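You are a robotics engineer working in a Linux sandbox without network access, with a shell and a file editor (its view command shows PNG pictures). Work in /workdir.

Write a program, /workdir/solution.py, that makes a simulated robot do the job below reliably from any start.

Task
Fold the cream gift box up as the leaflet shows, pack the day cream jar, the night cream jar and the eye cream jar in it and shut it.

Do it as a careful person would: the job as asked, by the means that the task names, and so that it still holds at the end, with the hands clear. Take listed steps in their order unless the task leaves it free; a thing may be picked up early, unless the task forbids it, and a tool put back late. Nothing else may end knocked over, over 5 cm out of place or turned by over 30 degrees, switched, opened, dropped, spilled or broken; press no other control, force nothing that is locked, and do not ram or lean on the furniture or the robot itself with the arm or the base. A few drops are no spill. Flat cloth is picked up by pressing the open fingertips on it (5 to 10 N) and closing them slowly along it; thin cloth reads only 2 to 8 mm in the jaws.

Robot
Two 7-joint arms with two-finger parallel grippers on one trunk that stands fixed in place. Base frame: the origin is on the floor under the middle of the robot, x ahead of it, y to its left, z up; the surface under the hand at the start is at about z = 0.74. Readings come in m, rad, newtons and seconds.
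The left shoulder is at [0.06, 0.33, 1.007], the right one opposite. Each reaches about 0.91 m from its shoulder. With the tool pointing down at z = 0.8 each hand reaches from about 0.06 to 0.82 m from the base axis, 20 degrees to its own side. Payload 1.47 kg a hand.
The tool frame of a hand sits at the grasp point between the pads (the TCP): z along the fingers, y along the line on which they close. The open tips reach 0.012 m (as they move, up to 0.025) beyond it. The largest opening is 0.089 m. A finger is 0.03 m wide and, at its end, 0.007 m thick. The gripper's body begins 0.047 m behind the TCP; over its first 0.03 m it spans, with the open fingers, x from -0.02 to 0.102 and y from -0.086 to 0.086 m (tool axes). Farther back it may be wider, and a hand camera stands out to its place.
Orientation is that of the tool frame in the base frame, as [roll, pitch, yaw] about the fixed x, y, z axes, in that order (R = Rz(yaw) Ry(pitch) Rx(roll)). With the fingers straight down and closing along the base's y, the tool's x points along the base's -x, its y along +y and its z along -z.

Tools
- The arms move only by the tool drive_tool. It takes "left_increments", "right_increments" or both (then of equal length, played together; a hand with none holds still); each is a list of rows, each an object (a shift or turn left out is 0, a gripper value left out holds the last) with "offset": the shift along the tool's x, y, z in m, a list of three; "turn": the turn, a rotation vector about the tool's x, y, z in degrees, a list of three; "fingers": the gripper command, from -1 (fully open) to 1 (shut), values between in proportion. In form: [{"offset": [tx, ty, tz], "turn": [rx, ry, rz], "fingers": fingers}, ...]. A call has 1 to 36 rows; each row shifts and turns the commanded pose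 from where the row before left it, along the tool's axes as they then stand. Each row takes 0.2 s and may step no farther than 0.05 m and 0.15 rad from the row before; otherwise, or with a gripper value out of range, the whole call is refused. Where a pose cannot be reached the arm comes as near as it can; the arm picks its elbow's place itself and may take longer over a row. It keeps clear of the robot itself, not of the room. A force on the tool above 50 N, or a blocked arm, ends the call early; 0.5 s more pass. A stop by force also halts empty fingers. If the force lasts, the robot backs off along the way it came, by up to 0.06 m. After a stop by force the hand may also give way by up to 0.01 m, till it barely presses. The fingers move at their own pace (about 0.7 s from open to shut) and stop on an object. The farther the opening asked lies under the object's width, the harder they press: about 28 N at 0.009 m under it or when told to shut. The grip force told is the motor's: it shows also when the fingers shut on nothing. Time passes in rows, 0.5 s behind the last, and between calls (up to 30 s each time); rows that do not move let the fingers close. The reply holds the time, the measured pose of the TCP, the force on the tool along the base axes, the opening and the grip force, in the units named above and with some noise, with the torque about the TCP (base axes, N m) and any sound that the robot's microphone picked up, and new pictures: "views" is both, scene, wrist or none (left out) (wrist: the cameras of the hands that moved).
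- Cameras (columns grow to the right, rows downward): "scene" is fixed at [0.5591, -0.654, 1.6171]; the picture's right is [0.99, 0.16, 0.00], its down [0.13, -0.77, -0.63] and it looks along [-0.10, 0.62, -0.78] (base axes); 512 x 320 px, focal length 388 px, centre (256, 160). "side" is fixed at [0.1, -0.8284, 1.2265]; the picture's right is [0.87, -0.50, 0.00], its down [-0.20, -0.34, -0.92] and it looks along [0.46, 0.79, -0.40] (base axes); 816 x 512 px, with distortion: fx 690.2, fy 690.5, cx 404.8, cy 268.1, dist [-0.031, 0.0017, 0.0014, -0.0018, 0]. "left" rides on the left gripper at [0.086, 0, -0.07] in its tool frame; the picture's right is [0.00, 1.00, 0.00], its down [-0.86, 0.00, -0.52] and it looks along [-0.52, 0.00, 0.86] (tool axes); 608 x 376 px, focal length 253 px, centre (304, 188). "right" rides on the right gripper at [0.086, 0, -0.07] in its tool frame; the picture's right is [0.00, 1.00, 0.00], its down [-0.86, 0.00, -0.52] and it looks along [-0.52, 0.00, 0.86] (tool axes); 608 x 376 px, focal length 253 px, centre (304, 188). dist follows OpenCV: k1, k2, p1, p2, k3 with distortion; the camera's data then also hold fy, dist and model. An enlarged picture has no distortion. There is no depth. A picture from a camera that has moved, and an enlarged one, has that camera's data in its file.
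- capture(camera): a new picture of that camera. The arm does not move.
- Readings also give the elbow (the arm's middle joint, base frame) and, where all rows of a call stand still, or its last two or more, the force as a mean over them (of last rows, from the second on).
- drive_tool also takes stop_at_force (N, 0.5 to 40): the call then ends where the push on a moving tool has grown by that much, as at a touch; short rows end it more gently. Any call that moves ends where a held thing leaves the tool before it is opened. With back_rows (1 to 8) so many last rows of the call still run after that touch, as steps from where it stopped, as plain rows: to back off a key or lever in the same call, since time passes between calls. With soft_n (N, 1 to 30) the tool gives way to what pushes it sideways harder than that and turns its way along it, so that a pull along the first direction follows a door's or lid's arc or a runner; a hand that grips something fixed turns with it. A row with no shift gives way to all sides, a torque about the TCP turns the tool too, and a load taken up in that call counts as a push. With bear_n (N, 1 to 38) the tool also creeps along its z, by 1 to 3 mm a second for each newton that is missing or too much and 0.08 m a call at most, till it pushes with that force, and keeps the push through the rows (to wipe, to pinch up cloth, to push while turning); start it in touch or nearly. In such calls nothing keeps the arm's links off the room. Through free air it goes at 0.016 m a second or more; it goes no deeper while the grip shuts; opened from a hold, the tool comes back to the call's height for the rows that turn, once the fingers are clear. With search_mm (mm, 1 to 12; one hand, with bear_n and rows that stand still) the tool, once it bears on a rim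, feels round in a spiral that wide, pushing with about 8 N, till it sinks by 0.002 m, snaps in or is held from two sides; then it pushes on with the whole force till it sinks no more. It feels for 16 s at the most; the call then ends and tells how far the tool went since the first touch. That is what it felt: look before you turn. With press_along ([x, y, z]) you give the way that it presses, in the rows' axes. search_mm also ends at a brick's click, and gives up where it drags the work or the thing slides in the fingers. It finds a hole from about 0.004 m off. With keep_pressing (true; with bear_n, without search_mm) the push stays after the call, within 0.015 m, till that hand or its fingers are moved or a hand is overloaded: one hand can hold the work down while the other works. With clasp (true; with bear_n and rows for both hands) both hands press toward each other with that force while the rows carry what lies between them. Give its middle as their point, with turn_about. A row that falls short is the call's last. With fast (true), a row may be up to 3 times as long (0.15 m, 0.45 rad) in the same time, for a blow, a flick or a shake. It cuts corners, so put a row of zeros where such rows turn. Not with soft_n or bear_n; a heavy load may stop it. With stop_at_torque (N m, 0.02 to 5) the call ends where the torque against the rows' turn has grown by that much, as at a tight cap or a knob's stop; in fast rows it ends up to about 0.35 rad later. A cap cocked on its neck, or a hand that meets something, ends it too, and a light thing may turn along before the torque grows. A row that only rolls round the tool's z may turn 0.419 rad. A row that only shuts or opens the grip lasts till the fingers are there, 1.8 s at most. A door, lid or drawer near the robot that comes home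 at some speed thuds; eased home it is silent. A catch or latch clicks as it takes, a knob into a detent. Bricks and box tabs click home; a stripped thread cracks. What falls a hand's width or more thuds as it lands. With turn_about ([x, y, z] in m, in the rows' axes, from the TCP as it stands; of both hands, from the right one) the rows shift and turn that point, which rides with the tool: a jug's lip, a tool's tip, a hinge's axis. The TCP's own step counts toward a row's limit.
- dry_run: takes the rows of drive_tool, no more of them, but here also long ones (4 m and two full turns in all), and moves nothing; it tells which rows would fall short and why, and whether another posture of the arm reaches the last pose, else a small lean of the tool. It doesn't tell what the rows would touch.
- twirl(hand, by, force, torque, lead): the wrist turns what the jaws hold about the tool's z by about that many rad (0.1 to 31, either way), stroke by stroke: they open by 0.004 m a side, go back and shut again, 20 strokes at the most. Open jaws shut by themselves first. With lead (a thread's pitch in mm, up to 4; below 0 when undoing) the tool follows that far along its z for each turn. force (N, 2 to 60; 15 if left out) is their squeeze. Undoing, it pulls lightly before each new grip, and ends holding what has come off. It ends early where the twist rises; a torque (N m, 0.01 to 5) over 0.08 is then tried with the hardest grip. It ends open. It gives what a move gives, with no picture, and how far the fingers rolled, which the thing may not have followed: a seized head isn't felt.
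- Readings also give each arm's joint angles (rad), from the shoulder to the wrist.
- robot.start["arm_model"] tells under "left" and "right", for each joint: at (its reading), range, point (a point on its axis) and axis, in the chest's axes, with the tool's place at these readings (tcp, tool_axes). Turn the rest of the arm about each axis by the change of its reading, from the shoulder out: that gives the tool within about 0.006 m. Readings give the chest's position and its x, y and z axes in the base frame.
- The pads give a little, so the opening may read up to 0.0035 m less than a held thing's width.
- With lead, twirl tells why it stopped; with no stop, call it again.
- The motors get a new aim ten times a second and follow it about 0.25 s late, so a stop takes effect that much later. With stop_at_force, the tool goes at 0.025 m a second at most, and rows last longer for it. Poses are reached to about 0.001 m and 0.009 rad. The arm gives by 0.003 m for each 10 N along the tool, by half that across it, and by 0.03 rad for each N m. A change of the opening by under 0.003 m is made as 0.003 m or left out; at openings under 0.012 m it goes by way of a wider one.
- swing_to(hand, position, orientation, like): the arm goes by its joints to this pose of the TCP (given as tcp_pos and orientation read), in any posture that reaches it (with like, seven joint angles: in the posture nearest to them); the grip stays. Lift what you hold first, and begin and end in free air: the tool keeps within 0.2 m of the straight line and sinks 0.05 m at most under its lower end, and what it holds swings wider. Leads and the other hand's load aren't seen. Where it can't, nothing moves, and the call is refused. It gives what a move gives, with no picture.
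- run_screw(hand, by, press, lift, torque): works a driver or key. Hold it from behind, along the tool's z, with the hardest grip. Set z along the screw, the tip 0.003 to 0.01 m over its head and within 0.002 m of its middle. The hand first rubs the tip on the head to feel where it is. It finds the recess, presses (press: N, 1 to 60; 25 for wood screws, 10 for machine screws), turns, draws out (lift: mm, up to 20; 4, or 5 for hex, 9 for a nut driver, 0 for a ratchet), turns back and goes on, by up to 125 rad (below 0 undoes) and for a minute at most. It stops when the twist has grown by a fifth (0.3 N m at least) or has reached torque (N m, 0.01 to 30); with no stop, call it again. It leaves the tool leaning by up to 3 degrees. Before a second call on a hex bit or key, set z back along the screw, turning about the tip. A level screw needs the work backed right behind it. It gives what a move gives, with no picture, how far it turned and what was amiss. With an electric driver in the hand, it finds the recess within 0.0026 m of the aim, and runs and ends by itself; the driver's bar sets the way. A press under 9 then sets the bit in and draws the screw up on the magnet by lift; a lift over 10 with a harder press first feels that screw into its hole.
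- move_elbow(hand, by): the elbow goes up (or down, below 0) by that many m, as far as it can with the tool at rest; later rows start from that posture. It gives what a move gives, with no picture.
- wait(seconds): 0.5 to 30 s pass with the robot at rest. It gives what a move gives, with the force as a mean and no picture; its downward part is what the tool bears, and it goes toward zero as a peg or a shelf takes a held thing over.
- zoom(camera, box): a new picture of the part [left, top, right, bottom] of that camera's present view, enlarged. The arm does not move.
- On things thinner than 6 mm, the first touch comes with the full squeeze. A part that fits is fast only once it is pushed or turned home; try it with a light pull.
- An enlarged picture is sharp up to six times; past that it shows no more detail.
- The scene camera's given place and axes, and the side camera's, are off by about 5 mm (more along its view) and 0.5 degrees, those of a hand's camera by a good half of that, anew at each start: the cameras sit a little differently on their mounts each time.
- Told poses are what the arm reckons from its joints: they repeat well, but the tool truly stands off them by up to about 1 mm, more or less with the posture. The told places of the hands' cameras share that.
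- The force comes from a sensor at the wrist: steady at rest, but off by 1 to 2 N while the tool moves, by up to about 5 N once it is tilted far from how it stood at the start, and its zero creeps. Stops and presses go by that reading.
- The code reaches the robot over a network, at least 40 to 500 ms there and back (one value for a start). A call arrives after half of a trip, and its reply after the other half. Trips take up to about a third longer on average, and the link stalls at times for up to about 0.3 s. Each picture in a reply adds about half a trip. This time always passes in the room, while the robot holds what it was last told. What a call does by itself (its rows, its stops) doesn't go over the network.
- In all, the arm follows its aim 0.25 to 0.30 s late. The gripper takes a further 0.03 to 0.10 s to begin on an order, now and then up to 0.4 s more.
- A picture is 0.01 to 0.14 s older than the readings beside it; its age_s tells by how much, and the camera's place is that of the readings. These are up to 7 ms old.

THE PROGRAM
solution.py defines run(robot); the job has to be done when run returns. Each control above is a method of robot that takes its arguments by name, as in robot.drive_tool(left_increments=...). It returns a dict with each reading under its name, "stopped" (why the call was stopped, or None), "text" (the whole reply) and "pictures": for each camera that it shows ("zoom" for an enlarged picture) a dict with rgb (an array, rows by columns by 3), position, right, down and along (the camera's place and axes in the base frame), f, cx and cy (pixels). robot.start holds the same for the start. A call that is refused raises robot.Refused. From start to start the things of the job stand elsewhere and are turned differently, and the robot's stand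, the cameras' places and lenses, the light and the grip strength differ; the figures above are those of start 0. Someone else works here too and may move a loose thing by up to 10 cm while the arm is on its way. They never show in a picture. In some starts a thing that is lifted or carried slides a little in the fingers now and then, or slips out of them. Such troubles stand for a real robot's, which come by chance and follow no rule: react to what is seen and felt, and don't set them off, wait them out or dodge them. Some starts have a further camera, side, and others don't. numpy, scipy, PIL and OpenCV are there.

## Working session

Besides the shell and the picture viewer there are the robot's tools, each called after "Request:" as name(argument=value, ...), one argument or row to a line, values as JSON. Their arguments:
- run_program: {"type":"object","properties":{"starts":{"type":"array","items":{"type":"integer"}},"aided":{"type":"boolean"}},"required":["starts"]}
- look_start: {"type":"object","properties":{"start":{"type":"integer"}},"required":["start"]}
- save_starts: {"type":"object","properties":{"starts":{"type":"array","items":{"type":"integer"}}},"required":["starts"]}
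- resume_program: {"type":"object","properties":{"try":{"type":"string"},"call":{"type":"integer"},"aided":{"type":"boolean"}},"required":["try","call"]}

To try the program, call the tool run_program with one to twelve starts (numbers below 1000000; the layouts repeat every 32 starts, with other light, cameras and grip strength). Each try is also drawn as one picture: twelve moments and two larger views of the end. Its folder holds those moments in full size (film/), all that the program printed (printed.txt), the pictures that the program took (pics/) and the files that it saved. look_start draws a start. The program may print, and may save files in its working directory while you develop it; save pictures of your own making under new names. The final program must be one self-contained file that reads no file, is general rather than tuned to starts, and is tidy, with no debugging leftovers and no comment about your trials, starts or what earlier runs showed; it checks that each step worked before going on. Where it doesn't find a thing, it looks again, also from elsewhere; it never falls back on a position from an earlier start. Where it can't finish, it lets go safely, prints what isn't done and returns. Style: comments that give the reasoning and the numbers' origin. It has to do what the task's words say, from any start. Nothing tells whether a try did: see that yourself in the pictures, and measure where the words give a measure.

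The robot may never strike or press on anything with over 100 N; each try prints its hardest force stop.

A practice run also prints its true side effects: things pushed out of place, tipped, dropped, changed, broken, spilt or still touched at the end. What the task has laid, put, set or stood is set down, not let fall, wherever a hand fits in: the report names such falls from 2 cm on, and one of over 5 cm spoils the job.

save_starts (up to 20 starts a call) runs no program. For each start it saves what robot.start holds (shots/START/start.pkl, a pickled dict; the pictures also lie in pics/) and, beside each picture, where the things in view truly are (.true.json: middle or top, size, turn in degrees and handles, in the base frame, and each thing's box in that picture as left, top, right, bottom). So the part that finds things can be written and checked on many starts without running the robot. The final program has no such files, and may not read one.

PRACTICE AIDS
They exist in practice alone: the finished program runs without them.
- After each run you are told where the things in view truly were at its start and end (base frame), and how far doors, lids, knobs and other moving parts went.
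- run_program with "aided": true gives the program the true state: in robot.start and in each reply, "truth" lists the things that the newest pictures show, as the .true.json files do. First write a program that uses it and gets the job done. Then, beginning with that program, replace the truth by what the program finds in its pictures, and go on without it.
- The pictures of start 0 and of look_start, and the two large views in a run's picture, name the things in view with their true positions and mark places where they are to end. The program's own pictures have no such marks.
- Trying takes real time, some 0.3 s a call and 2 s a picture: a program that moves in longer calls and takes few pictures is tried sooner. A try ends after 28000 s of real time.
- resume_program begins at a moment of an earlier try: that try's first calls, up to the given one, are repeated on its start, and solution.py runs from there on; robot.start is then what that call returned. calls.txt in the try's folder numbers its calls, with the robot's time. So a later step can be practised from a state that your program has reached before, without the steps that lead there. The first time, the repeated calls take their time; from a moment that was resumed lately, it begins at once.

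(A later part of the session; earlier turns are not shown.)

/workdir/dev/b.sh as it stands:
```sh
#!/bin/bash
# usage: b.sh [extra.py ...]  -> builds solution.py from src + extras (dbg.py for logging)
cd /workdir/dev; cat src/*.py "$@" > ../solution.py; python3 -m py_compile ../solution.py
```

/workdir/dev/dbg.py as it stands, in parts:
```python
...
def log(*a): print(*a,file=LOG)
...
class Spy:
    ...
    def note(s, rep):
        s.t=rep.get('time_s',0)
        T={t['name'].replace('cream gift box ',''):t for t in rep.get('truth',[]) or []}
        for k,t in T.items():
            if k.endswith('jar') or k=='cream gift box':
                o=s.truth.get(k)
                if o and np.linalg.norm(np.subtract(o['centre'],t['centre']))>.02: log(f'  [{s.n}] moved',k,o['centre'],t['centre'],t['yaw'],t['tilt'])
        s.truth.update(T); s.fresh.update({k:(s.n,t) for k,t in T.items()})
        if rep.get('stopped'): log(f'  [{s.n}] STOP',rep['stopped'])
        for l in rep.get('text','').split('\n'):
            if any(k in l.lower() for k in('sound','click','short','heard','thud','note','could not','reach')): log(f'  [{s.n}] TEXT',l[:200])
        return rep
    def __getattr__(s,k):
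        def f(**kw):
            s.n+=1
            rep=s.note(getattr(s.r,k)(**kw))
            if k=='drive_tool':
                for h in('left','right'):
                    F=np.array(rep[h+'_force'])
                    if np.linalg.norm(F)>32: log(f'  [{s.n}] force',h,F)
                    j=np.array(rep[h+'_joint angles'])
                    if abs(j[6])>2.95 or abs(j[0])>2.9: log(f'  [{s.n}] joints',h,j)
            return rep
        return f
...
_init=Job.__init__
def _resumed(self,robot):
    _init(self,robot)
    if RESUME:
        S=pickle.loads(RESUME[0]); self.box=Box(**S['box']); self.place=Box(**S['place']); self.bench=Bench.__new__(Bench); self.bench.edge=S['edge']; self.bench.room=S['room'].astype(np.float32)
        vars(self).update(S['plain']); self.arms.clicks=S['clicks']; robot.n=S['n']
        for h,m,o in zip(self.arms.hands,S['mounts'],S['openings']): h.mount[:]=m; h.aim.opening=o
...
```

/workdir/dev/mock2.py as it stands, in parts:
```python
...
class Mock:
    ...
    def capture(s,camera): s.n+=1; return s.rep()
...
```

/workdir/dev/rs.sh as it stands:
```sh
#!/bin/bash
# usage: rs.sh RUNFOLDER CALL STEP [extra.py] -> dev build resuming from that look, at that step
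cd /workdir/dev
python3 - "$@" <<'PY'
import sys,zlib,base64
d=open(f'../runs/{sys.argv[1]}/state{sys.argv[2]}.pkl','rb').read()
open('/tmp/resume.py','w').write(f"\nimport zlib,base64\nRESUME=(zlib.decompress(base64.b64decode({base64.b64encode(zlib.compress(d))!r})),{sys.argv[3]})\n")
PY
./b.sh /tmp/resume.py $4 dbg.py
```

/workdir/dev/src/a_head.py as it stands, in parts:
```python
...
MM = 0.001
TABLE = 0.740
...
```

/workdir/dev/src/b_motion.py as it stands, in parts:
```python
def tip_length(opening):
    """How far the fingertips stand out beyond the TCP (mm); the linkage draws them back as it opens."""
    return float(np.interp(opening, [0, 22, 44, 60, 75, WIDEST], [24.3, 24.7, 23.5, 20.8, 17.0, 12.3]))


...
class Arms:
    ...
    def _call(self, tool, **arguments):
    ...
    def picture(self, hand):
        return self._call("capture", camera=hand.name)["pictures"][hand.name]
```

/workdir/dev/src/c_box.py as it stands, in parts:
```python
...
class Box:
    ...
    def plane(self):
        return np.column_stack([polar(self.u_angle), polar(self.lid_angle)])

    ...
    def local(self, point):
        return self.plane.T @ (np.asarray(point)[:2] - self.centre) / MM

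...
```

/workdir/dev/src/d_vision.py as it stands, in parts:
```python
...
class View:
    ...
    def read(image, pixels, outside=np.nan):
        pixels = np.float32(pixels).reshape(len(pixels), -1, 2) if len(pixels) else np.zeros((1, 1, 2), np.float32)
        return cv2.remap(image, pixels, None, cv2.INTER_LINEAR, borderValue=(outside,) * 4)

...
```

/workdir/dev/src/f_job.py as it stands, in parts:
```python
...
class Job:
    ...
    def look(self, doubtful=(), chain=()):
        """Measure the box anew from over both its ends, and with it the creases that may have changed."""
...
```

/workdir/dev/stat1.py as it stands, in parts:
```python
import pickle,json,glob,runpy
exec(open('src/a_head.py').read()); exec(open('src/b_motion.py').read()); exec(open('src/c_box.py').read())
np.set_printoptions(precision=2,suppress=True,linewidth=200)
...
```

```bash
cd /workdir/runs; for s in 29 13; do echo "#### $s"; cut -c1-220 030_start$s/log.txt; done
```

```text
#### 29
== 0 find the blank and the jars
[13] t=0 survey at [595.5 -26.5] 101.7 err [0.1 1.2] 0.1
  edge 0.4049999999999998 place [565. -40.] side 1 {'day': array([ 0.1, -0. ]), 'night': array([-0.9,  1.7]), 'eye': array([-1.5,  0.8])}
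== 1 lay the blank square
  [23] picked night w=41.6 head 0.0 [ 0.8 -0.6]
  [24] moved night cream jar [0.597, -0.281, 0.755] [0.604, -0.305, 0.773] 97.0 0
  [37] picked day w=41.6 head 0.0 [ 1.8 -0.2]
  [38] moved day cream jar [0.49, 0.246, 0.754] [0.478, 0.281, 0.772] -63.0 0
[46] t=0 look at [595.4 -27. ] 101.7 agree 0.99 err [-0.2  0.7] -0.0
  [58] moved cream gift box [0.596, -0.027, 0.741] [0.565, -0.039, 0.742] 0.0 0
[64] t=0 look at [564.6 -38.4] 90.1 agree 1.00 err [-0.4  0.9] 0.1
== 2 fold up the far side
  [77] off 0.4
[87] t=0 look at [562.8 -35.3] 89.3 agree 1.00 err [-0.6  0.7] -0.1 fs=83(82)
== 3 fold up the near side
  [100] off -1.9
[110] t=0 look at [555.6 -31.1] 89.3 agree 0.98 err [0.2 0.6] -0.0 nfe=-10(0)
== 4 fold in the front ears
[134] t=0 look at [552.4 -30.6] 89.4 agree 1.00 err [-0.2  0.8] -0.2 fs=79(79) ffe=86(88) nfe=87(88)
== 5 fold in the back ears
[158] t=0 look at [550.2 -31.9] 89.1 agree 1.00 err [0.  0.7] 0.0 fbe=86(86)
== 6 fold up the front wall
  [171] off 2.8
[182] t=0 look at [545.7 -31.5] 89.4 agree 0.99 err [0.6 0.8] 0.4 front=33(39) rim=29(18)
== 7 roll the front wall over the ears
  [198] STOP stopped in row 14 (right hand): the held thing left the tool; the commanded pose is now the measured one
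  [199] STOP stopped in row 7 (right hand): the held thing left the tool; the commanded pose is now the measured one
[211] t=0 look at [539.4 -32.3] 89.3 agree 1.00 err [ 0.  -0.5] -0.0 front=89(92) rim=78(82) inner=101(97) fs=89(89) ffe=90(90) nfe=90(90)
== 8 seat its tabs
  [226] TEXT heard: click, click
[237] t=0 look at [539.7 -33.3] 89.4 agree 1.00 err [ 0.1 -0.3] 0.0 rim=85(82) inner=94(97)
== 9 fold up the back wall
  [249] moved cream gift box [0.54, -0.032, 0.742] [0.54, 0.027, 0.799] -1.0 91
  [251] moved cream gift box [0.54, 0.027, 0.798] [0.54, -0.01, 0.786] -1.0 51
[258] t=0 look at [539.1 -30.2] 89.1 agree 1.00 err [-0.4  1.3] -0.3 tilt=48(47)
== 10 fold the far lid wing
  [261] joints right [ 3.  -0.7 -2.   1.7 -0.6  0.9 -2. ]
  [262] joints right [ 3.  -0.8 -2.1  1.7 -0.7  0.8 -1.9]
  [265] joints right [ 3.1 -1.  -2.1  1.7 -1.   0.7 -1.8]
  [266] joints right [ 3.1 -1.1 -2.1  1.7 -1.1  0.7 -1.8]
  [267] joints right [ 3.1 -1.1 -2.1  1.7 -1.1  0.7 -1.8]
  [268] joints right [ 3.1 -1.1 -2.1  1.7 -1.1  0.7 -1.8]
  [269] joints right [ 3.1 -1.1 -2.1  1.7 -1.1  0.7 -1.8]
  [270] joints right [ 3.1 -1.1 -2.1  1.7 -1.1  0.7 -1.8]
  [271] joints right [ 3.1 -1.1 -2.1  1.7 -1.1  0.7 -1.8]
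  [271] off 0.6
  [272] joints right [ 3.1 -1.1 -2.1  1.7 -1.1  0.7 -1.8]
  [274] joints right [ 3.1 -1.1 -2.1  1.7 -1.1  0.7 -1.8]
  [275] joints right [ 3.  -1.  -2.1  1.8 -1.1  0.7 -1.8]
  [276] joints right [ 3.  -0.9 -1.9  1.7 -0.9  0.9 -1.8]
[281] t=0 look at [539.4 -32.2] 89.6 agree 1.00 err [0.1 0.4] 0.1 fw=91(90)
== 11 fold the near lid wing
  [284] TEXT right hand out of reach, approached as far as the arm can: row 8 (row 8: joint 1 at its end (1 is at the shoulder); short by 0.018 m and 0.0 rad)
  [284] joints right [ 3.1 -1.3 -1.6  1.2 -1.1  1.4  1.1]
  [285] joints right [ 3.  -1.3 -1.7  1.3 -1.1  1.3  1.1]
  [288] joints right [ 3.  -1.4 -1.8  1.3 -1.2  1.2  1.1]
  [289] joints right [ 3.  -1.4 -1.8  1.4 -1.2  1.1  1.1]
  [290] joints right [ 3.  -1.4 -1.8  1.4 -1.2  1.1  1.1]
  [291] joints right [ 3.  -1.4 -1.8  1.4 -1.2  1.1  1.1]
  [292] joints right [ 3.  -1.4 -1.8  1.4 -1.2  1.1  1.1]
  [293] joints right [ 3.  -1.4 -1.8  1.4 -1.2  1.1  1.1]
  [294] joints right [ 3.  -1.4 -1.8  1.4 -1.2  1.1  1.1]
  [294] off -0.1
  [295] joints right [ 3.  -1.4 -1.8  1.4 -1.2  1.1  1.1]
  [297] joints right [ 3.  -1.4 -1.8  1.4 -1.2  1.1  1.1]
  [298] joints right [ 3.  -1.4 -1.8  1.4 -1.2  1.1  1.1]
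  [299] joints right [ 3.  -1.3 -1.7  1.3 -1.1  1.3  1.1]
[304] t=0 look at [535.6 -35.7] 89.9 agree 1.00 err [-0.4  0.9] -0.2 tilt=46(45)
== 12 fold the lid flap
  [317] off 0.0
[329] t=0 look at [532.4 -36.5] 89.8 agree 1.00 err [-0.2  0.3] -0.0 flap=72(70)
== 13 set the tray down
  [341] moved cream gift box [0.533, -0.019, 0.781] [0.533, -0.035, 0.742] 0.0 0
[348] t=0 look at [532.9 -36.9] 89.5 agree 1.00 err [ 0.  -1.2] -0.4 back=45(44) nw=92(92) tilt=0(0)
== 14 pack the day cream jar
  [358] picked day w=41.6 head 0.0 [ 1.  -0.3]
  [359] moved day cream jar [0.479, 0.28, 0.752] [0.483, -0.034, 0.772] -64.0 0
[367] t=0 look at [532.8 -36.8] 89.5 agree 1.00 err [-0.1 -1.1] -0.4
== 15 pack the night cream jar
  [377] picked night w=41.6 head 0.0 [0.7 1.4]
  [378] moved night cream jar [0.605, -0.305, 0.752] [0.532, -0.036, 0.771] 98.0 0
[386] t=0 look at [532.7 -37. ] 89.5 agree 1.00 err [-0.1 -1.2] -0.4
== 16 pack the eye cream jar
  [396] picked eye w=42.0 head 0.0 [1.6 0.9]
  [397] moved eye cream jar [0.718, -0.28, 0.754] [0.58, -0.036, 0.773] -36.0 0
[405] t=0 look at [532.8 -36.8] 89.5 agree 1.00 err [-0.1 -1.1] -0.4
== 17 shut the lid
[430] t=0 look at [533.6 -38.9] 89.6 agree 1.00 err [-0.  -0.6] 0.0 back=87(90) lid=90(90) flap=89(70) fbe=89(86)
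  shut? False (np.float64(87.0), np.float32(0.9643443))
[441] t=0 look at [533.7 -38.9] 89.6 agree 1.00 err [ 0.1 -0.5] 0.1 lid=92(90)
  shut? True (np.float64(89.5), np.float32(0.9643285))
!! The box is folded, packed and shut.
#### 13
== 0 find the blank and the jars
[13] t=0 survey at [522.5  19. ] -5.1 err [ 1.8 -0.4] -0.1
  edge 0.3549999999999998 place [520.  40.] side -1 {'day': array([ 0.3, -0.3]), 'night': array([0.1, 4.1]), 'eye': array([-2.2,  4.7])}
== 1 lay the blank square
  [23] picked day w=42.0 head 0.0 [ 1.5 -1.8]
  [24] moved day cream jar [0.575, 0.258, 0.754] [0.599, 0.276, 0.772] 108.0 0
[32] t=0 look at [522.3  18.6] -5.2 agree 0.99 err [ 1.3 -0.6] -0.2
  [44] moved cream gift box [0.523, 0.019, 0.742] [0.517, 0.041, 0.742] -177.0 0
[51] t=0 look at [519.1  41.5] -90.2 agree 1.00 err [-0.9 -1.2] -0.2
== 2 fold up the far side
  [53] joints right [ 1.1 -0.1 -0.6  2.4  0.4  0.6 -3.1]
  [55] joints right [ 0.8  0.2 -0.2  2.2  0.7  0.4 -3.1]
  [58] joints right [ 0.2  0.5  0.5  2.3  0.5  0.1 -3. ]
  [59] joints right [ 0.2  0.5  0.5  2.3  0.5  0.1 -3. ]
  [60] joints right [ 0.2  0.5  0.5  2.3  0.5  0.1 -3. ]
  [61] joints right [ 0.2  0.5  0.5  2.3  0.5  0.1 -3. ]
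  [62] joints right [ 0.2  0.5  0.5  2.3  0.5  0.1 -3. ]
  [63] joints right [ 0.2  0.5  0.5  2.3  0.5  0.1 -3.1]
  [64] joints right [ 0.2  0.5  0.5  2.3  0.5  0.1 -3. ]
  [64] off 0.5
  [65] joints right [ 0.2  0.5  0.5  2.3  0.5  0.1 -3. ]
  [67] joints right [ 0.2  0.5  0.5  2.3  0.5  0.1 -3. ]
  [70] joints right [ 1.1 -0.2 -0.7  2.4  0.4  0.6 -3.1]
[74] t=0 look at [517.3  37.7] -89.6 agree 0.99 err [-0.  -1.4] -0.0 fs=83(83)
== 3 fold up the near side
  [87] off -1.7
[97] t=0 look at [509.2  34.6] -89.5 agree 0.98 err [-0.1 -1.3] 0.0 nfe=-8(0)
== 4 fold in the front ears
[121] t=0 look at [506.2  32.9] -89.5 agree 1.00 err [-0.5 -1.2] -0.2 fs=78(77) ffe=87(90) nfe=86(88)
== 5 fold in the back ears
[145] t=0 look at [503.6  34.7] -89.2 agree 1.00 err [-0.3 -1.4] -0.2 fbe=86(86)
== 6 fold up the front wall
  [158] off 0.3
[169] t=0 look at [498.2  33.3] -89.3 agree 1.00 err [-0.7 -1.4] -0.1 front=42(41) rim=15(18)
== 7 roll the front wall over the ears
  [185] STOP stopped in row 14 (left hand): the held thing left the tool; the commanded pose is now the measured one
  [192] TEXT heard: click, click
[198] t=0 look at [494.   32.7] -89.5 agree 1.00 err [-0.4 -2. ] -0.1 front=89(92) rim=81(82) inner=98(97) fs=89(89) ffe=90(90) nfe=90(90)
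== 8 seat its tabs
== 9 fold up the back wall
  [210] moved cream gift box [0.494, 0.033, 0.742] [0.494, -0.025, 0.798] -179.0 91
  [212] moved cream gift box [0.494, -0.025, 0.798] [0.494, 0.01, 0.785] -179.0 51
[219] t=0 look at [492.6  32.7] -89.0 agree 1.00 err [-0.3 -1.1] -0.2 tilt=48(48)
== 10 fold the far lid wing
  [221] joints left [ 0.5 -0.2 -0.2  2.4  0.3  0.8 -3. ]
  [232] off 0.1
  [238] joints left [ 0.5 -0.2 -0.2  2.4  0.3  0.8 -3.1]
[242] t=0 look at [492.8  34.4] -89.1 agree 1.00 err [ 0.  -1.8] -0.3 fw=90(90)
== 11 fold the near lid wing
  [255] off 0.5
[265] t=0 look at [492.1  34.4] -88.8 agree 1.00 err [-0.3 -1.9] -0.1
== 12 fold the lid flap
  [278] off 1.5
[290] t=0 look at [489.8  34. ] -89.2 agree 1.00 err [ 0.  -0.4] -0.4 flap=71(76) tilt=46(45)
== 13 set the tray down
  [302] moved cream gift box [0.49, 0.015, 0.782] [0.49, 0.032, 0.744] -179.0 0
[309] t=0 look at [489.8  34.8] -88.7 agree 1.00 err [-0.3 -2.1] 0.0 back=44(44) nw=90(92) tilt=0(0)
== 14 pack the day cream jar
  [319] picked day w=42.0 head 0.0 [ 1.8 -0. ]
  [320] moved day cream jar [0.598, 0.277, 0.753] [0.442, 0.031, 0.771] 109.0 0
[328] t=0 look at [489.8  34.8] -88.7 agree 1.00 err [-0.3 -2. ] 0.0
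== 15 pack the night cream jar
  [338] picked night w=41.6 head 0.0 [1.4 2.6]
  [339] moved night cream jar [0.422, -0.288, 0.753] [0.487, 0.03, 0.77] 11.0 0
[347] t=0 look at [489.9  34.8] -88.8 agree 1.00 err [-0.1 -2. ] -0.0
== 16 pack the eye cream jar
  [357] picked eye w=41.6 head 0.0 [1.4 1.7]
  [358] moved eye cream jar [0.637, -0.306, 0.753] [0.535, 0.031, 0.771] 156.0 0
[366] t=0 look at [489.9  34.7] -88.8 agree 1.00 err [-0.2 -1.9] 0.0
== 17 shut the lid
[391] t=0 look at [491.9  36.8] -88.8 agree 0.98 err [-0.5 -1.8] -0.1 back=51(49) lid=46(48) flap=53(76)
  shut? False (np.float64(85.5), np.float32(0.18544088))
[421] t=0 look at [492.8  37.4] -88.3 agree 0.80 err [-0.4 -2.7] 0.2 rim=82(82) back=51(62) lid=48(36) flap=51(76)
  shut? False (np.float64(99.5), np.float32(0.07490133))
!! Starting this step anew: the box has been moved
```

```bash
cd /workdir/runs; for s in 12 3; do echo "#### $s"; grep -v '^==' 030_start$s/log.txt | cut -c1-200; done
```

```text
#### 12
[13] t=0 survey at [639.3  47.8] -77.9 err [-1.5  0.5] 0.3
  edge 0.3499999999999998 place [520.  40.] side -1 {'day': array([-1.3, -0.2]), 'night': array([0.3, 0.9]), 'eye': array([1.1, 1.3])}
  [23] picked day w=41.6 head 0.0 [ 2.5 -0.9]
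  [24] moved day cream jar [0.434, 0.032, 0.755] [0.428, -0.254, 0.772] 168.0 0
[32] t=0 look at [639.6  48.7] -77.9 agree 0.99 err [-1.  -0.3] 0.4
  [44] moved cream gift box [0.641, 0.049, 0.741] [0.521, 0.04, 0.742] 180.0 0
[50] t=0 look at [520.   39.2] -90.0 agree 1.00 err [-0.7  1.1] 0.5
  [52] joints right [ 1.1 -0.1 -0.7  2.4  0.4  0.6 -3. ]
  [54] joints right [ 0.8  0.2 -0.2  2.2  0.7  0.4 -3.1]
  [57] joints right [ 0.2  0.5  0.5  2.2  0.5  0.1 -3. ]
  [58] joints right [ 0.2  0.5  0.5  2.2  0.5  0.1 -3.1]
  [59] joints right [ 0.2  0.5  0.5  2.2  0.5  0.1 -3.1]
  [60] joints right [ 0.2  0.5  0.5  2.2  0.5  0.1 -3.1]
  [61] joints right [ 0.2  0.5  0.5  2.2  0.5  0.1 -3.1]
  [62] joints right [ 0.2  0.5  0.5  2.2  0.5  0.1 -3.1]
  [63] joints right [ 0.2  0.5  0.5  2.2  0.5  0.1 -3.1]
  [63] off 0.1
  [64] joints right [ 0.2  0.5  0.5  2.2  0.5  0.1 -3.1]
  [66] joints right [ 0.2  0.5  0.5  2.2  0.5  0.1 -3.1]
  [69] joints right [ 1.1 -0.1 -0.7  2.4  0.4  0.6 -3.1]
[73] t=0 look at [518.1  35.8] -89.4 agree 1.00 err [-0.6  0.8] 0.3 fs=83(81)
  [86] off -2.5
[96] t=0 look at [513.   32.2] -89.8 agree 0.97 err [0.7 0.7] -0.0 nfe=-9(0)
  [109] off 0.0
[119] t=0 look at [505.5  28.8] -89.7 agree 0.98 err [0.4 0.9] 0.2 nbe=-8(0)
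[143] t=0 look at [501.7  27. ] -90.0 agree 1.00 err [-0.7  1.1] 0.3 fs=78(77) ffe=88(88) nfe=86(86)
[167] t=0 look at [498.9  29.3] -89.8 agree 1.00 err [-0.2  1. ] 0.3 fbe=86(88)
  [180] off 2.4
[191] t=0 look at [494.   28.9] -90.2 agree 0.98 err [0.7 1.5] 0.2 front=31(39) rim=31(18)
  [207] STOP stopped in row 14 (left hand): the held thing left the tool; the commanded pose is now the measured one
[220] t=0 look at [488.4  29.5] -89.9 agree 1.00 err [-0.2  0.3] 0.2 front=89(90) rim=78(82) inner=101(97) fs=88(89) nfe=90(90)
  [235] TEXT heard: click, click
[246] t=0 look at [489.1  29.2] -89.6 agree 1.00 err [-0.   0.5] 0.3 rim=82(82) inner=96(97)
  [258] moved cream gift box [0.489, 0.029, 0.742] [0.49, -0.031, 0.798] -180.0 91
  [260] moved cream gift box [0.49, -0.031, 0.798] [0.489, 0.005, 0.786] -180.0 51
[267] t=0 look at [488.9  25.1] -89.3 agree 1.00 err [0.1 1.6] 0.2 tilt=48(48)
  [269] joints left [ 0.4 -0.2 -0.2  2.4  0.3  0.8 -3.1]
  [280] off 0.4
  [286] joints left [ 0.5 -0.2 -0.2  2.4  0.3  0.8 -3.1]
[290] t=0 look at [489.8  26.5] -89.6 agree 1.00 err [0.2 1.3] 0.2 fw=90(90)
  [303] off 0.1
[313] t=0 look at [484.6  29.1] -89.1 agree 1.00 err [0.1 1.5] 0.2 tilt=46(46)
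  [326] off -0.3
[338] t=0 look at [482.6  29.7] -89.2 agree 1.00 err [0.  1.9] 0.2 flap=71(72)
  [350] moved cream gift box [0.483, 0.013, 0.781] [0.483, 0.028, 0.742] -179.0 0
[357] t=0 look at [483.   28.2] -89.0 agree 1.00 err [-0.1  0. ] 0.2 back=45(44) nw=92(90) tilt=0(0)
  [367] picked day w=41.6 head 0.0 [2.2 0.7]
  [368] moved day cream jar [0.429, -0.255, 0.755] [0.433, 0.024, 0.775] 170.0 0
[376] t=0 look at [483.  28.] -89.0 agree 1.00 err [-0.2  0.2] 0.3
  [386] picked night w=42.0 head 0.0 [2.9 1.4]
  [387] moved night cream jar [0.714, -0.273, 0.756] [0.482, 0.024, 0.776] -75.0 0
[395] t=0 look at [483.   28.1] -89.0 agree 1.00 err [-0.2  0.1] 0.3
  [405] picked eye w=41.6 head 0.0 [2.5 0.9]
  [406] moved eye cream jar [0.594, -0.326, 0.754] [0.53, 0.025, 0.775] -46.0 0
[414] t=0 look at [483.1  28.1] -89.0 agree 1.00 err [-0.1  0.1] 0.2
[439] t=0 look at [483.5  30.1] -89.1 agree 1.00 err [0.1 1.3] 0.5 back=86(90) lid=88(90) flap=90(72) fbe=89(88)
  shut? False (np.float64(84.0), np.float32(0.73638964))
[450] t=0 look at [483.1  30.1] -89.0 agree 1.00 err [-0.3  0.9] 0.4 lid=92(90) flap=88(72)
  shut? True (np.float64(90.0), np.float32(0.86722153))
!! The box is folded, packed and shut.
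#### 3
[13] t=0 survey at [640.7 -38.4] 176.3 err [-0.4 -0.6] 0.1
  edge 0.4049999999999998 place [565. -40.] side 1 {'day': array([ 0.7, -0.6]), 'night': array([0.8, 0.2]), 'eye': array([1.3, 0.2])}
  [23] picked day w=41.5 head 0.0 [ 1.4 -1.8]
  [24] moved day cream jar [0.483, 0.117, 0.754] [0.479, 0.261, 0.773] 7.0 0
[32] t=0 look at [640.2 -38.1] 176.2 agree 1.00 err [-0.1 -0.1] 0.1
  [44] moved cream gift box [0.64, -0.038, 0.742] [0.584, -0.035, 0.742] 24.0 0
[50] t=0 look at [584.6 -35.4] 113.8 agree 1.00 err [0.8 0.3] -0.0
  [60] picked day w=41.5 head 0.0 [ 1.4 -0.8]
  [61] moved day cream jar [0.48, 0.262, 0.754] [0.478, 0.281, 0.772] 8.0 0
[69] t=0 look at [584.6 -35.4] 113.8 agree 1.00 err [0.8 0.3] -0.0
  [81] moved cream gift box [0.584, -0.036, 0.742] [0.564, -0.04, 0.742] 0.0 0
[87] t=0 look at [564.9 -39.5] 90.0 agree 1.00 err [0.9 0.1] 0.0
  [100] off -0.8
[110] t=0 look at [562.7 -36.6] 89.1 agree 1.00 err [0.8 0.3] -0.1 fs=83(82)
  [123] off -1.0
[133] t=0 look at [555.4 -32.3] 89.3 agree 0.98 err [1.7 0.5] 0.0 nfe=-10(0)
[157] t=0 look at [552.3 -31.1] 89.5 agree 0.99 err [0.9 0.3] -0.1 fs=78(78) ffe=88(88) nfe=87(86)
[181] t=0 look at [550.  -33.3] 89.1 agree 1.00 err [1.1 0.4] 0.1 fbe=88(88)
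  [194] off 2.1
[205] t=0 look at [546.2 -31.7] 89.0 agree 1.00 err [1.3 0.4] 0.1 front=40(41) rim=18(18)
  [221] STOP stopped in row 14 (right hand): the held thing left the tool; the commanded pose is now the measured one
[234] t=0 look at [540.3 -32.4] 88.9 agree 1.00 err [ 1.1 -0.3] 0.1 front=89(92) rim=80(82) inner=99(97) fs=88(89) nfe=90(90)
  [245] TEXT heard: click, click
[252] t=0 look at [540.3 -32.9] 88.8 agree 1.00 err [ 0.4 -0.3] -0.3
  [264] moved cream gift box [0.54, -0.033, 0.742] [0.542, 0.027, 0.798] -1.0 91
  [266] moved cream gift box [0.542, 0.027, 0.798] [0.541, -0.01, 0.785] -2.0 51
[273] t=0 look at [541.4 -30.3] 88.5 agree 1.00 err [1.3 0.4] 0.2 rim=82(82) inner=97(97) tilt=48(48)
  [275] joints right [ 1.1 -0.1 -0.9  2.3  0.3  0.8 -3.1]
  [281] joints right [ 1.1  0.7 -0.4  1.7  0.8  0.6 -3. ]
  [282] joints right [ 1.1  0.7 -0.4  1.7  0.8  0.6 -3. ]
  [283] joints right [ 1.1  0.7 -0.4  1.7  0.8  0.6 -3. ]
  [284] joints right [ 1.1  0.7 -0.4  1.7  0.8  0.6 -3. ]
  [285] joints right [ 1.1  0.7 -0.4  1.7  0.8  0.6 -3. ]
  [286] joints right [ 1.1  0.7 -0.4  1.7  0.8  0.6 -3. ]
  [286] off 0.4
  [287] joints right [ 1.1  0.7 -0.4  1.7  0.8  0.6 -3. ]
  [289] joints right [ 1.1  0.7 -0.4  1.7  0.8  0.6 -3. ]
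  [292] joints right [ 1.  -0.1 -0.8  2.3  0.3  0.8 -3.1]
[296] t=0 look at [542.9 -31.5] 88.9 agree 1.00 err [2.2 1. ] 0.4 fw=91(92)
  [309] off 0.2
[319] t=0 look at [537.  -34.1] 88.7 agree 1.00 err [1.6 0.7] 0.1 tilt=46(46)
  [332] off 0.7
[344] t=0 look at [534.8 -36.3] 88.4 agree 0.99 err [1.2 0.2] -0.1 flap=71(70)
  [356] moved cream gift box [0.535, -0.017, 0.782] [0.534, -0.034, 0.742] -2.0 0
[363] t=0 look at [534.7 -35.5] 88.3 agree 1.00 err [ 1.1 -1.1] -0.1 back=45(44) nw=91(92) tilt=0(0)
  [373] picked day w=41.5 head 0.0 [ 1.3 -1.1]
  [374] moved day cream jar [0.479, 0.282, 0.753] [0.486, -0.03, 0.77] 7.0 0
[382] t=0 look at [534.6 -35.7] 88.3 agree 1.00 err [ 1.  -1.3] -0.1
  [392] picked night w=42.0 head 0.0 [ 2.  -1.1]
  [393] moved night cream jar [0.703, -0.278, 0.755] [0.533, -0.033, 0.773] 56.0 0
[401] t=0 look at [534.7 -35.4] 88.4 agree 1.00 err [ 1.1 -1. ] -0.1
  [411] picked eye w=42.0 head 0.0 [ 2.3 -0.6]
  [412] moved eye cream jar [0.464, -0.272, 0.755] [0.581, -0.033, 0.772] 17.0 0
  [412] joints right [ 3.  -0.9 -2.2  1.6 -0.8  1.1  1. ]
  [413] joints right [ 3.  -0.9 -2.2  1.6 -0.8  1.   1. ]
  [414] joints right [ 3.  -1.  -2.2  1.6 -0.9  1.   1. ]
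  [415] joints right [ 2.9 -0.9 -2.2  1.6 -0.8  1.1  1. ]
[420] t=0 look at [534.8 -35.4] 88.4 agree 1.00 err [ 1.1 -1. ] -0.0
[445] t=0 look at [535.2 -36.7] 88.0 agree 1.00 err [ 1.5 -0.2] -0.4 back=87(90) lid=91(90) flap=88(70)
  shut? True (np.float64(88.5), np.float32(0.76333195))
!! The box is folded, packed and shut.
```

```bash
cd /workdir/runs/030_start29; sed -n '283,286p' calls.txt | cut -c1-400; ls | head -40; cd ../030_start13; ls pics | tail -30 | tr '\n' ' '
```

```text
283 553.3 s drive_tool
284 555.7 s drive_tool
285 556.7 s drive_tool
286 556.8 s capture
calls.txt
film
film.png
log.txt
pics
printed.txt
solution.py
state110.pkl
state13.pkl
state134.pkl
state158.pkl
state182.pkl
state211.pkl
state237.pkl
state258.pkl
state281.pkl
state304.pkl
state329.pkl
state348.pkl
state367.pkl
state386.pkl
state405.pkl
state430.pkl
state441.pkl
state46.pkl
state64.pkl
state87.pkl
400_right.json 400_right.png 412_left.json 412_left.png 413_right.json 413_right.png 418_left.json 418_left.png 419_right.json 419_right.png 438_left.json 438_left.png 439_right.json 439_right.png 444_left.json 444_left.png 445_right.json 445_right.png 464_left.json 464_left.png 465_right.json 465_right.png 469_left.json 469_left.png 470_right.json 470_right.png 475_left.json 475_left.png 476_right.json 476_right.png 
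```

View /workdir/runs/030_start13/film.png

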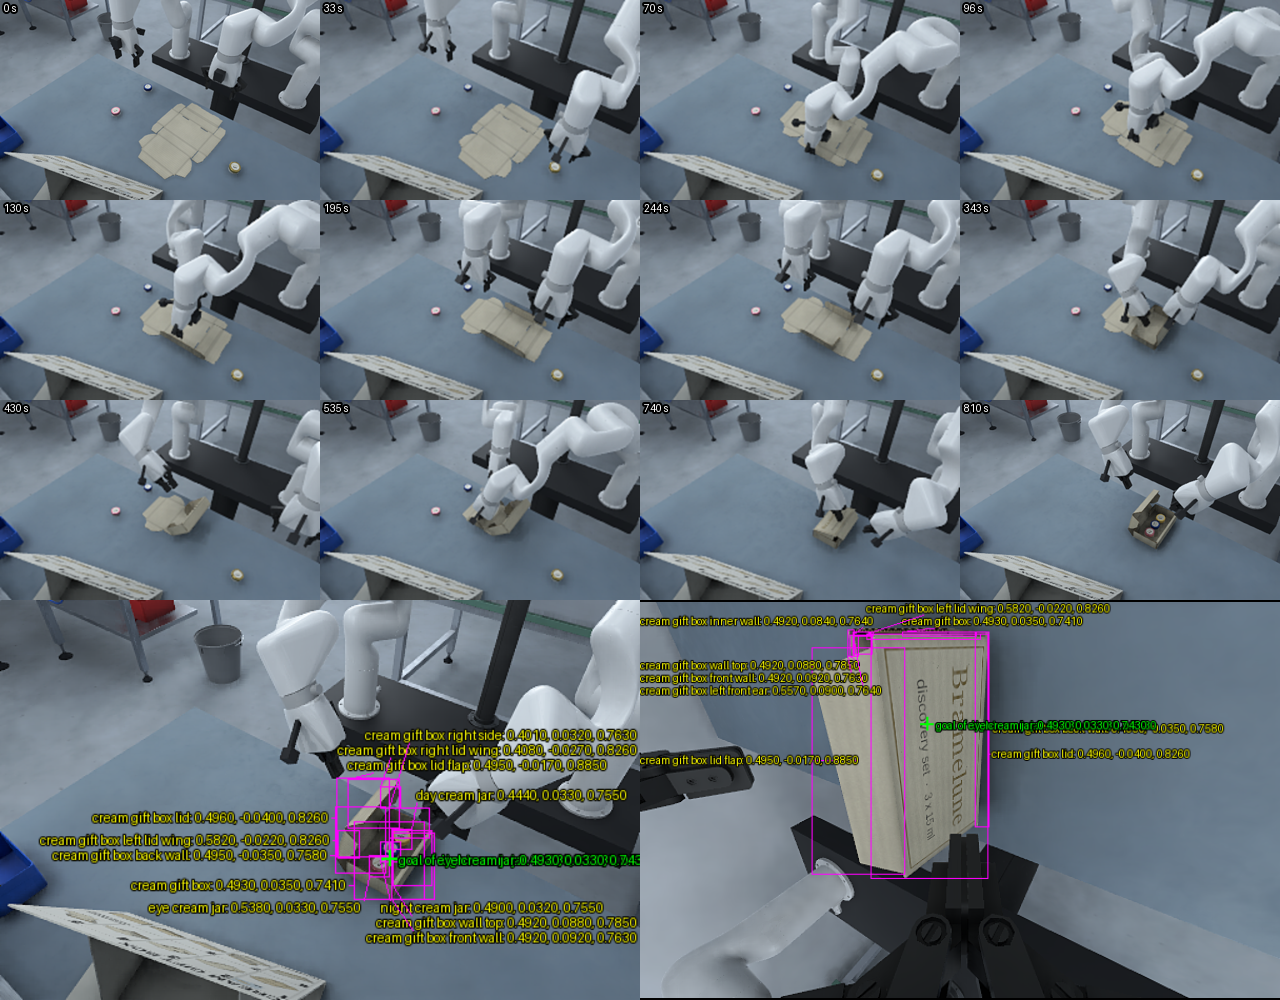

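```bash
cd /workdir/dev; python3 - <<'EOF'
p='src/b_motion.py'; s=open(p).read()
s=s.replace('''        return self._call("capture", camera=hand.name)["pictures"][hand.name]''','''        return self.robot.capture(camera=hand.name)["pictures"][hand.name]''')
open(p,'w').write(s)
p='dbg.py'; s=open(p).read()
s=s.replace("            return rep\n        return f","""                if globals().get('PROBE') and s.job.box is not None: s.probe(rep)
            return rep
        return f
    def probe(s,rep):
        T={t['name'].replace('cream gift box ',''):t for t in s.r.capture(camera='scene').get('truth',[])}; b=s.job.box; out=f'   p[{s.n}]'
        for k in PROBE:
            if k in T: out+=f" {''.join(w[0] for w in k.split())}={T[k]['now']:.0f}"
        if 'cream gift box' in T: out+=f" box {b.local(T['cream gift box']['centre'])}"
        for h in s.job.arms.hands:
            F=np.array(rep[h.name+'_force']); ax=Rotation.from_euler('xyz',rep[h.name+'_orientation']).as_matrix(); tip=np.array(rep[h.name+'_tcp_pos'])+ax[:,2]*tip_length(h.aim.opening)*MM
            if tip[2]<.86: out+=f" | {h.name[0]} {np.r_[b.local(tip),(tip[2]-TABLE)/MM]} F{np.r_[b.plane.T@F[:2],F[2]].round(0)}"
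        log(out)""")
s=s.replace("    _init(self,robot)\n","    _init(self,robot); robot.job=self\n")
s=s.replace("        s.t=rep.get('time_s',0)\n","        s.t=rep.get('time_s',getattr(s,'t',0) if 't' in vars(s) else 0)\n")
s=s.replace("""                    j=np.array(rep[h+'_joint angles'])
                    if abs(j[6])>2.95 or abs(j[0])>2.9: log(f'  [{s.n}] joints',h,j)
""","""                    j=np.array(rep[h+'_joint angles'])
                    if (abs(j[6])>2.95 or abs(j[0])>2.9) and s.n>vars(s).get('jn',0)+25: s.jn=s.n; log(f'  [{s.n}] joints',h,j)
""")
open(p,'w').write(s)
EOF
cat > /tmp/x.py <<'EOF'
PROBE=['back wall','lid','lid flap','left lid wing','right lid wing']
def _once(self,act,done,doubtful=(),chain=(),tries=4):
    act(); log(done(self.look(doubtful,chain)))
Job.achieve=_once
EOF
./rs.sh 030_start13 366 17 /tmp/x.py; sed -n '364,368p' ../runs/030_start13/calls.txt
```

```text
364 706.4 s drive_tool
365 706.5 s capture
366 706.8 s capture
367 710.8 s drive_tool
368 713.1 s drive_tool
```

Request:
resume_program(
  try="030_start13",
  call=364,
  aided=true,
)

```text
start 13: the program ran to its end; ended at 750 s after 46 calls; force stops 0; side effects: none; picture: runs/031_start13/film.png
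truly, at the start (base frame, m): cream gift box middle [0.523, 0.017, 0.741], turned -95.0 degrees; day cream jar middle [0.575, 0.256, 0.752], turned 108.0 degrees; cream gift box inside top [0.524, 0.017, 0.743], turned -95.0 degrees; night cream jar middle [0.422, -0.286, 0.752], turned 10.0 degrees; eye cream jar middle [0.637, -0.306, 0.752], turned 155.0 degrees; cream gift box left front ear middle [0.453, 0.137, 0.741], turned to -0.0 degrees (shut 90.0, open 0.0); cream gift box front wall middle [0.445, 0.024, 0.741], turned to -0.0 degrees (shut 90.0, open 0.0); cream gift box wall top middle [0.42, 0.026, 0.741], turned to -0.0 degrees (shut 90.0, open 0.0); cream gift box inner wall middle [0.396, 0.029, 0.741], turned to 0.0 degrees (shut 90.0, open 0.0); cream gift box left side middle [0.533, 0.13, 0.741], turned to 0.0 degrees (shut 90.0, open 0.0); cream gift box left back ear middle [0.61, 0.123, 0.741], turned to 0.0 degrees (shut 90.0, open 0.0); cream gift box back wall middle [0.601, 0.011, 0.741], turned to -0.0 degrees (shut 90.0, open 0.0); cream gift box right front ear middle [0.433, -0.088, 0.741], turned to -0.0 degrees (shut 90.0, open 0.0); cream gift box right side middle [0.513, -0.095, 0.741], turned to 0.0 degrees (shut 90.0, open 0.0); cream gift box right back ear middle [0.59, -0.102, 0.741], turned to 0.0 degrees (shut 90.0, open 0.0); cream gift box left lid wing middle [0.685, 0.106, 0.741], turned to 0.0 degrees (shut 90.0, open 0.0)
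truly, at the end (base frame, m): cream gift box middle [0.493, 0.041, 0.741], turned -179.0 degrees; day cream jar middle [0.443, 0.04, 0.755], turned 110.0 degrees; cream gift box inside top [0.493, 0.04, 0.743], turned -179.0 degrees; night cream jar middle [0.49, 0.038, 0.755], turned 11.0 degrees; eye cream jar middle [0.538, 0.04, 0.755], turned 156.0 degrees; cream gift box lid flap middle [0.494, -0.024, 0.883], turned to 72.0 degrees (shut 90.0, open 0.0); cream gift box lid middle [0.495, -0.041, 0.826], turned to 40.9 degrees (shut 90.0, open 0.0); cream gift box left lid wing middle [0.581, -0.024, 0.828], turned to 89.7 degrees (shut 90.0, open 0.0); cream gift box wall top middle [0.491, 0.095, 0.784], turned to 93.7 degrees (shut 90.0, open 0.0); cream gift box left front ear middle [0.556, 0.096, 0.763], turned to 89.5 degrees (shut 90.0, open 0.0); cream gift box front wall middle [0.491, 0.098, 0.763], turned to 89.3 degrees (shut 90.0, open 0.0); cream gift box right lid wing middle [0.407, -0.028, 0.828], turned to 90.0 degrees (shut 90.0, open 0.0); cream gift box inner wall middle [0.491, 0.091, 0.763], turned to 85.3 degrees (shut 90.0, open 0.0); cream gift box left back ear middle [0.561, -0.012, 0.763], turned to 86.5 degrees (shut 90.0, open 0.0); cream gift box back wall middle [0.494, -0.029, 0.758], turned to 50.5 degrees (shut 90.0, open 0.0); cream gift box left side middle [0.584, 0.044, 0.763], turned to 89.5 degrees (shut 90.0, open 0.0)
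truly, parts that move: cream gift box left front ear turns from 90 (shut) to 0 (open) degrees: -0 at the start, -10.1 to 169.3 on the way, 89.5 at the end; cream gift box front wall turns from 90 (shut) to 0 (open) degrees: -0 at the start, -0 to 90.9 on the way, 89.3 at the end; cream gift box wall top turns from 90 (shut) to 0 (open) degrees: -0 at the start, -0 to 98.6 on the way, 93.7 at the end; cream gift box inner wall turns from 90 (shut) to 0 (open) degrees: 0 at the start, -1.4 to 108.6 on the way, 85.3 at the end; cream gift box left side turns from 90 (shut) to 0 (open) degrees: 0 at the start, -0.1 to 139.2 on the way, 89.5 at the end; cream gift box left back ear turns from 90 (shut) to 0 (open) degrees: 0 at the start, -10.1 to 169.8 on the way, 86.5 at the end; cream gift box back wall turns from 90 (shut) to 0 (open) degrees: -0 at the start, -0.1 to 90.6 on the way, 50.5 at the end; cream gift box right front ear turns from 90 (shut) to 0 (open) degrees: -0 at the start, -20.5 to 169.3 on the way, 89.5 at the end
The box is folded, packed and shut.
```

```bash
cd /workdir/runs; cat 031_start13/log.txt
```

```text
== 17 shut the lid
   p[367] bw=44 l=-0 lf=71 llw=90 rlw=90 box [0.1 1.7]
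   p[368] bw=44 l=-0 lf=71 llw=90 rlw=90 box [0.1 1.7]
   p[369] l=-0 lf=71 llw=90 rlw=90 box [0.1 1.7]
   p[370] l=-0 lf=71 llw=90 rlw=90 box [0.1 1.7]
   p[373] l=-0 lf=71 llw=90 rlw=90 box [0.1 1.7] | l [  0.5 -50.2  90.5] F[-0.  1. -0.] | r [ -0.6 215.2  60.9] F[-1. -0. -0.]
   p[374] l=-0 lf=71 rlw=90 box [0.1 1.7] | l [  0.6 -50.3  51.9] F[-0.  0. -0.] | r [ -0.4 215.2  61.7] F[-0. -0. -0.]
   p[375] l=-0 lf=71 box [0.1 1.7] | l [  0.9 -50.6  47.3] F[ 0.  1. 12.] | r [ -0.5 215.3  61.8] F[-0. -0. -0.]
   p[376] l=8 lf=71 llw=90 rlw=90 box [0.1 1.7] | l [  1.1 -51.   47. ] F[-0. -1. 12.]
   p[377] bw=91 l=50 lf=71 llw=90 rlw=90 box [0.1 1.7] | l [  1.1 -52.   46.9] F[-0. -1. 12.] | r [ 0.2 -4.3 96.7] F[-0.  2.  1.]
   p[378] bw=91 l=50 lf=71 llw=90 rlw=90 box [0.1 1.7] | l [ -2.7 -59.9  49.1] F[ 0.  1. -0.] | r [-0.  -4.5 96.6] F[-1.  1.  1.]
   p[379] bw=91 l=50 lf=71 llw=90 rlw=90 box [0.1 1.7] | l [  -2.8 -140.4   79.7] F[-0.  1. -0.] | r [ 0.1 -4.2 96.5] F[-1.  1.  1.]
   p[380] bw=91 l=64 lf=71 llw=90 rlw=90 box [ 1.1 -0.3] | l [  -2.8 -140.    79.5] F[-0.  0. -1.] | r [  0.3 -16.1  78.7] F[-0. -0.  2.]
   p[381] bw=91 l=64 lf=71 llw=90 rlw=90 box [ 1.1 -0.3] | l [  0.3 -67.   54.3] F[-0.  0. -0.] | r [  0.2 -16.   78.7] F[0. 0. 1.]
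   p[382] bw=90 l=62 lf=95 llw=90 rlw=90 box [ 1.1 -0.3] | l [  0.5 -51.9  52.9] F[ 0. -4. -4.] | r [  0.7 -14.7  80.8] F[-2.  4.  6.]
   p[383] bw=91 l=65 lf=93 llw=90 rlw=90 box [ 2.1 -1.3] | l [  1.5 -54.9  48.5] F[  4.  -6. -12.] | r [  2.1 -18.1  77.1] F[-6.  8. 17.]
   p[384] bw=91 l=70 lf=96 llw=90 rlw=90 box [ 2.1 -1.3] | l [  -0.  -125.2   80.7] F[-0.  0. -0.] | r [  1.3 -19.8  71.2] F[-0.  2.  6.]
  [385] force right [-9.9 -9.6 35.6]
   p[385] bw=91 l=71 lf=96 llw=90 rlw=90 box [ 5.2 -6.2] | l [  -0.4 -124.7   81.1] F[-0.  0. -0.] | r [  4.2 -24.1  69.8] F[-10.   9.  36.]
   p[386] bw=86 l=76 lf=90 llw=90 rlw=90 box [ 5.2 -6.2] | l [   0.1 -124.9   80.8] F[-0.  0. -0.] | r [  4.4 -20.9  69.2] F[ 0.  4. 13.]
   p[387] bw=50 l=41 lf=72 llw=90 rlw=90 box [ 3.3 -6.2]
   p[388] bw=50 l=41 lf=72 llw=90 rlw=90 box [ 3.3 -6.2]
   p[389] bw=50 l=41 lf=72 llw=90 rlw=90 box [ 3.3 -6.2]
[391] t=750 look at [492.1  43.4] -88.8 agree 0.89 err [-0.5 -2. ] -0.4 front=89(92) rim=94(82) inner=85(97) back=50(48) lid=41(38) flap=72(76) fs=90(89) ffe=90(90) fbe=86(86) fw=90(90) nw=90(92)
  shut? False (np.float64(83.5), np.float32(0.15595019))
False
!! The box is folded, packed and shut.
```

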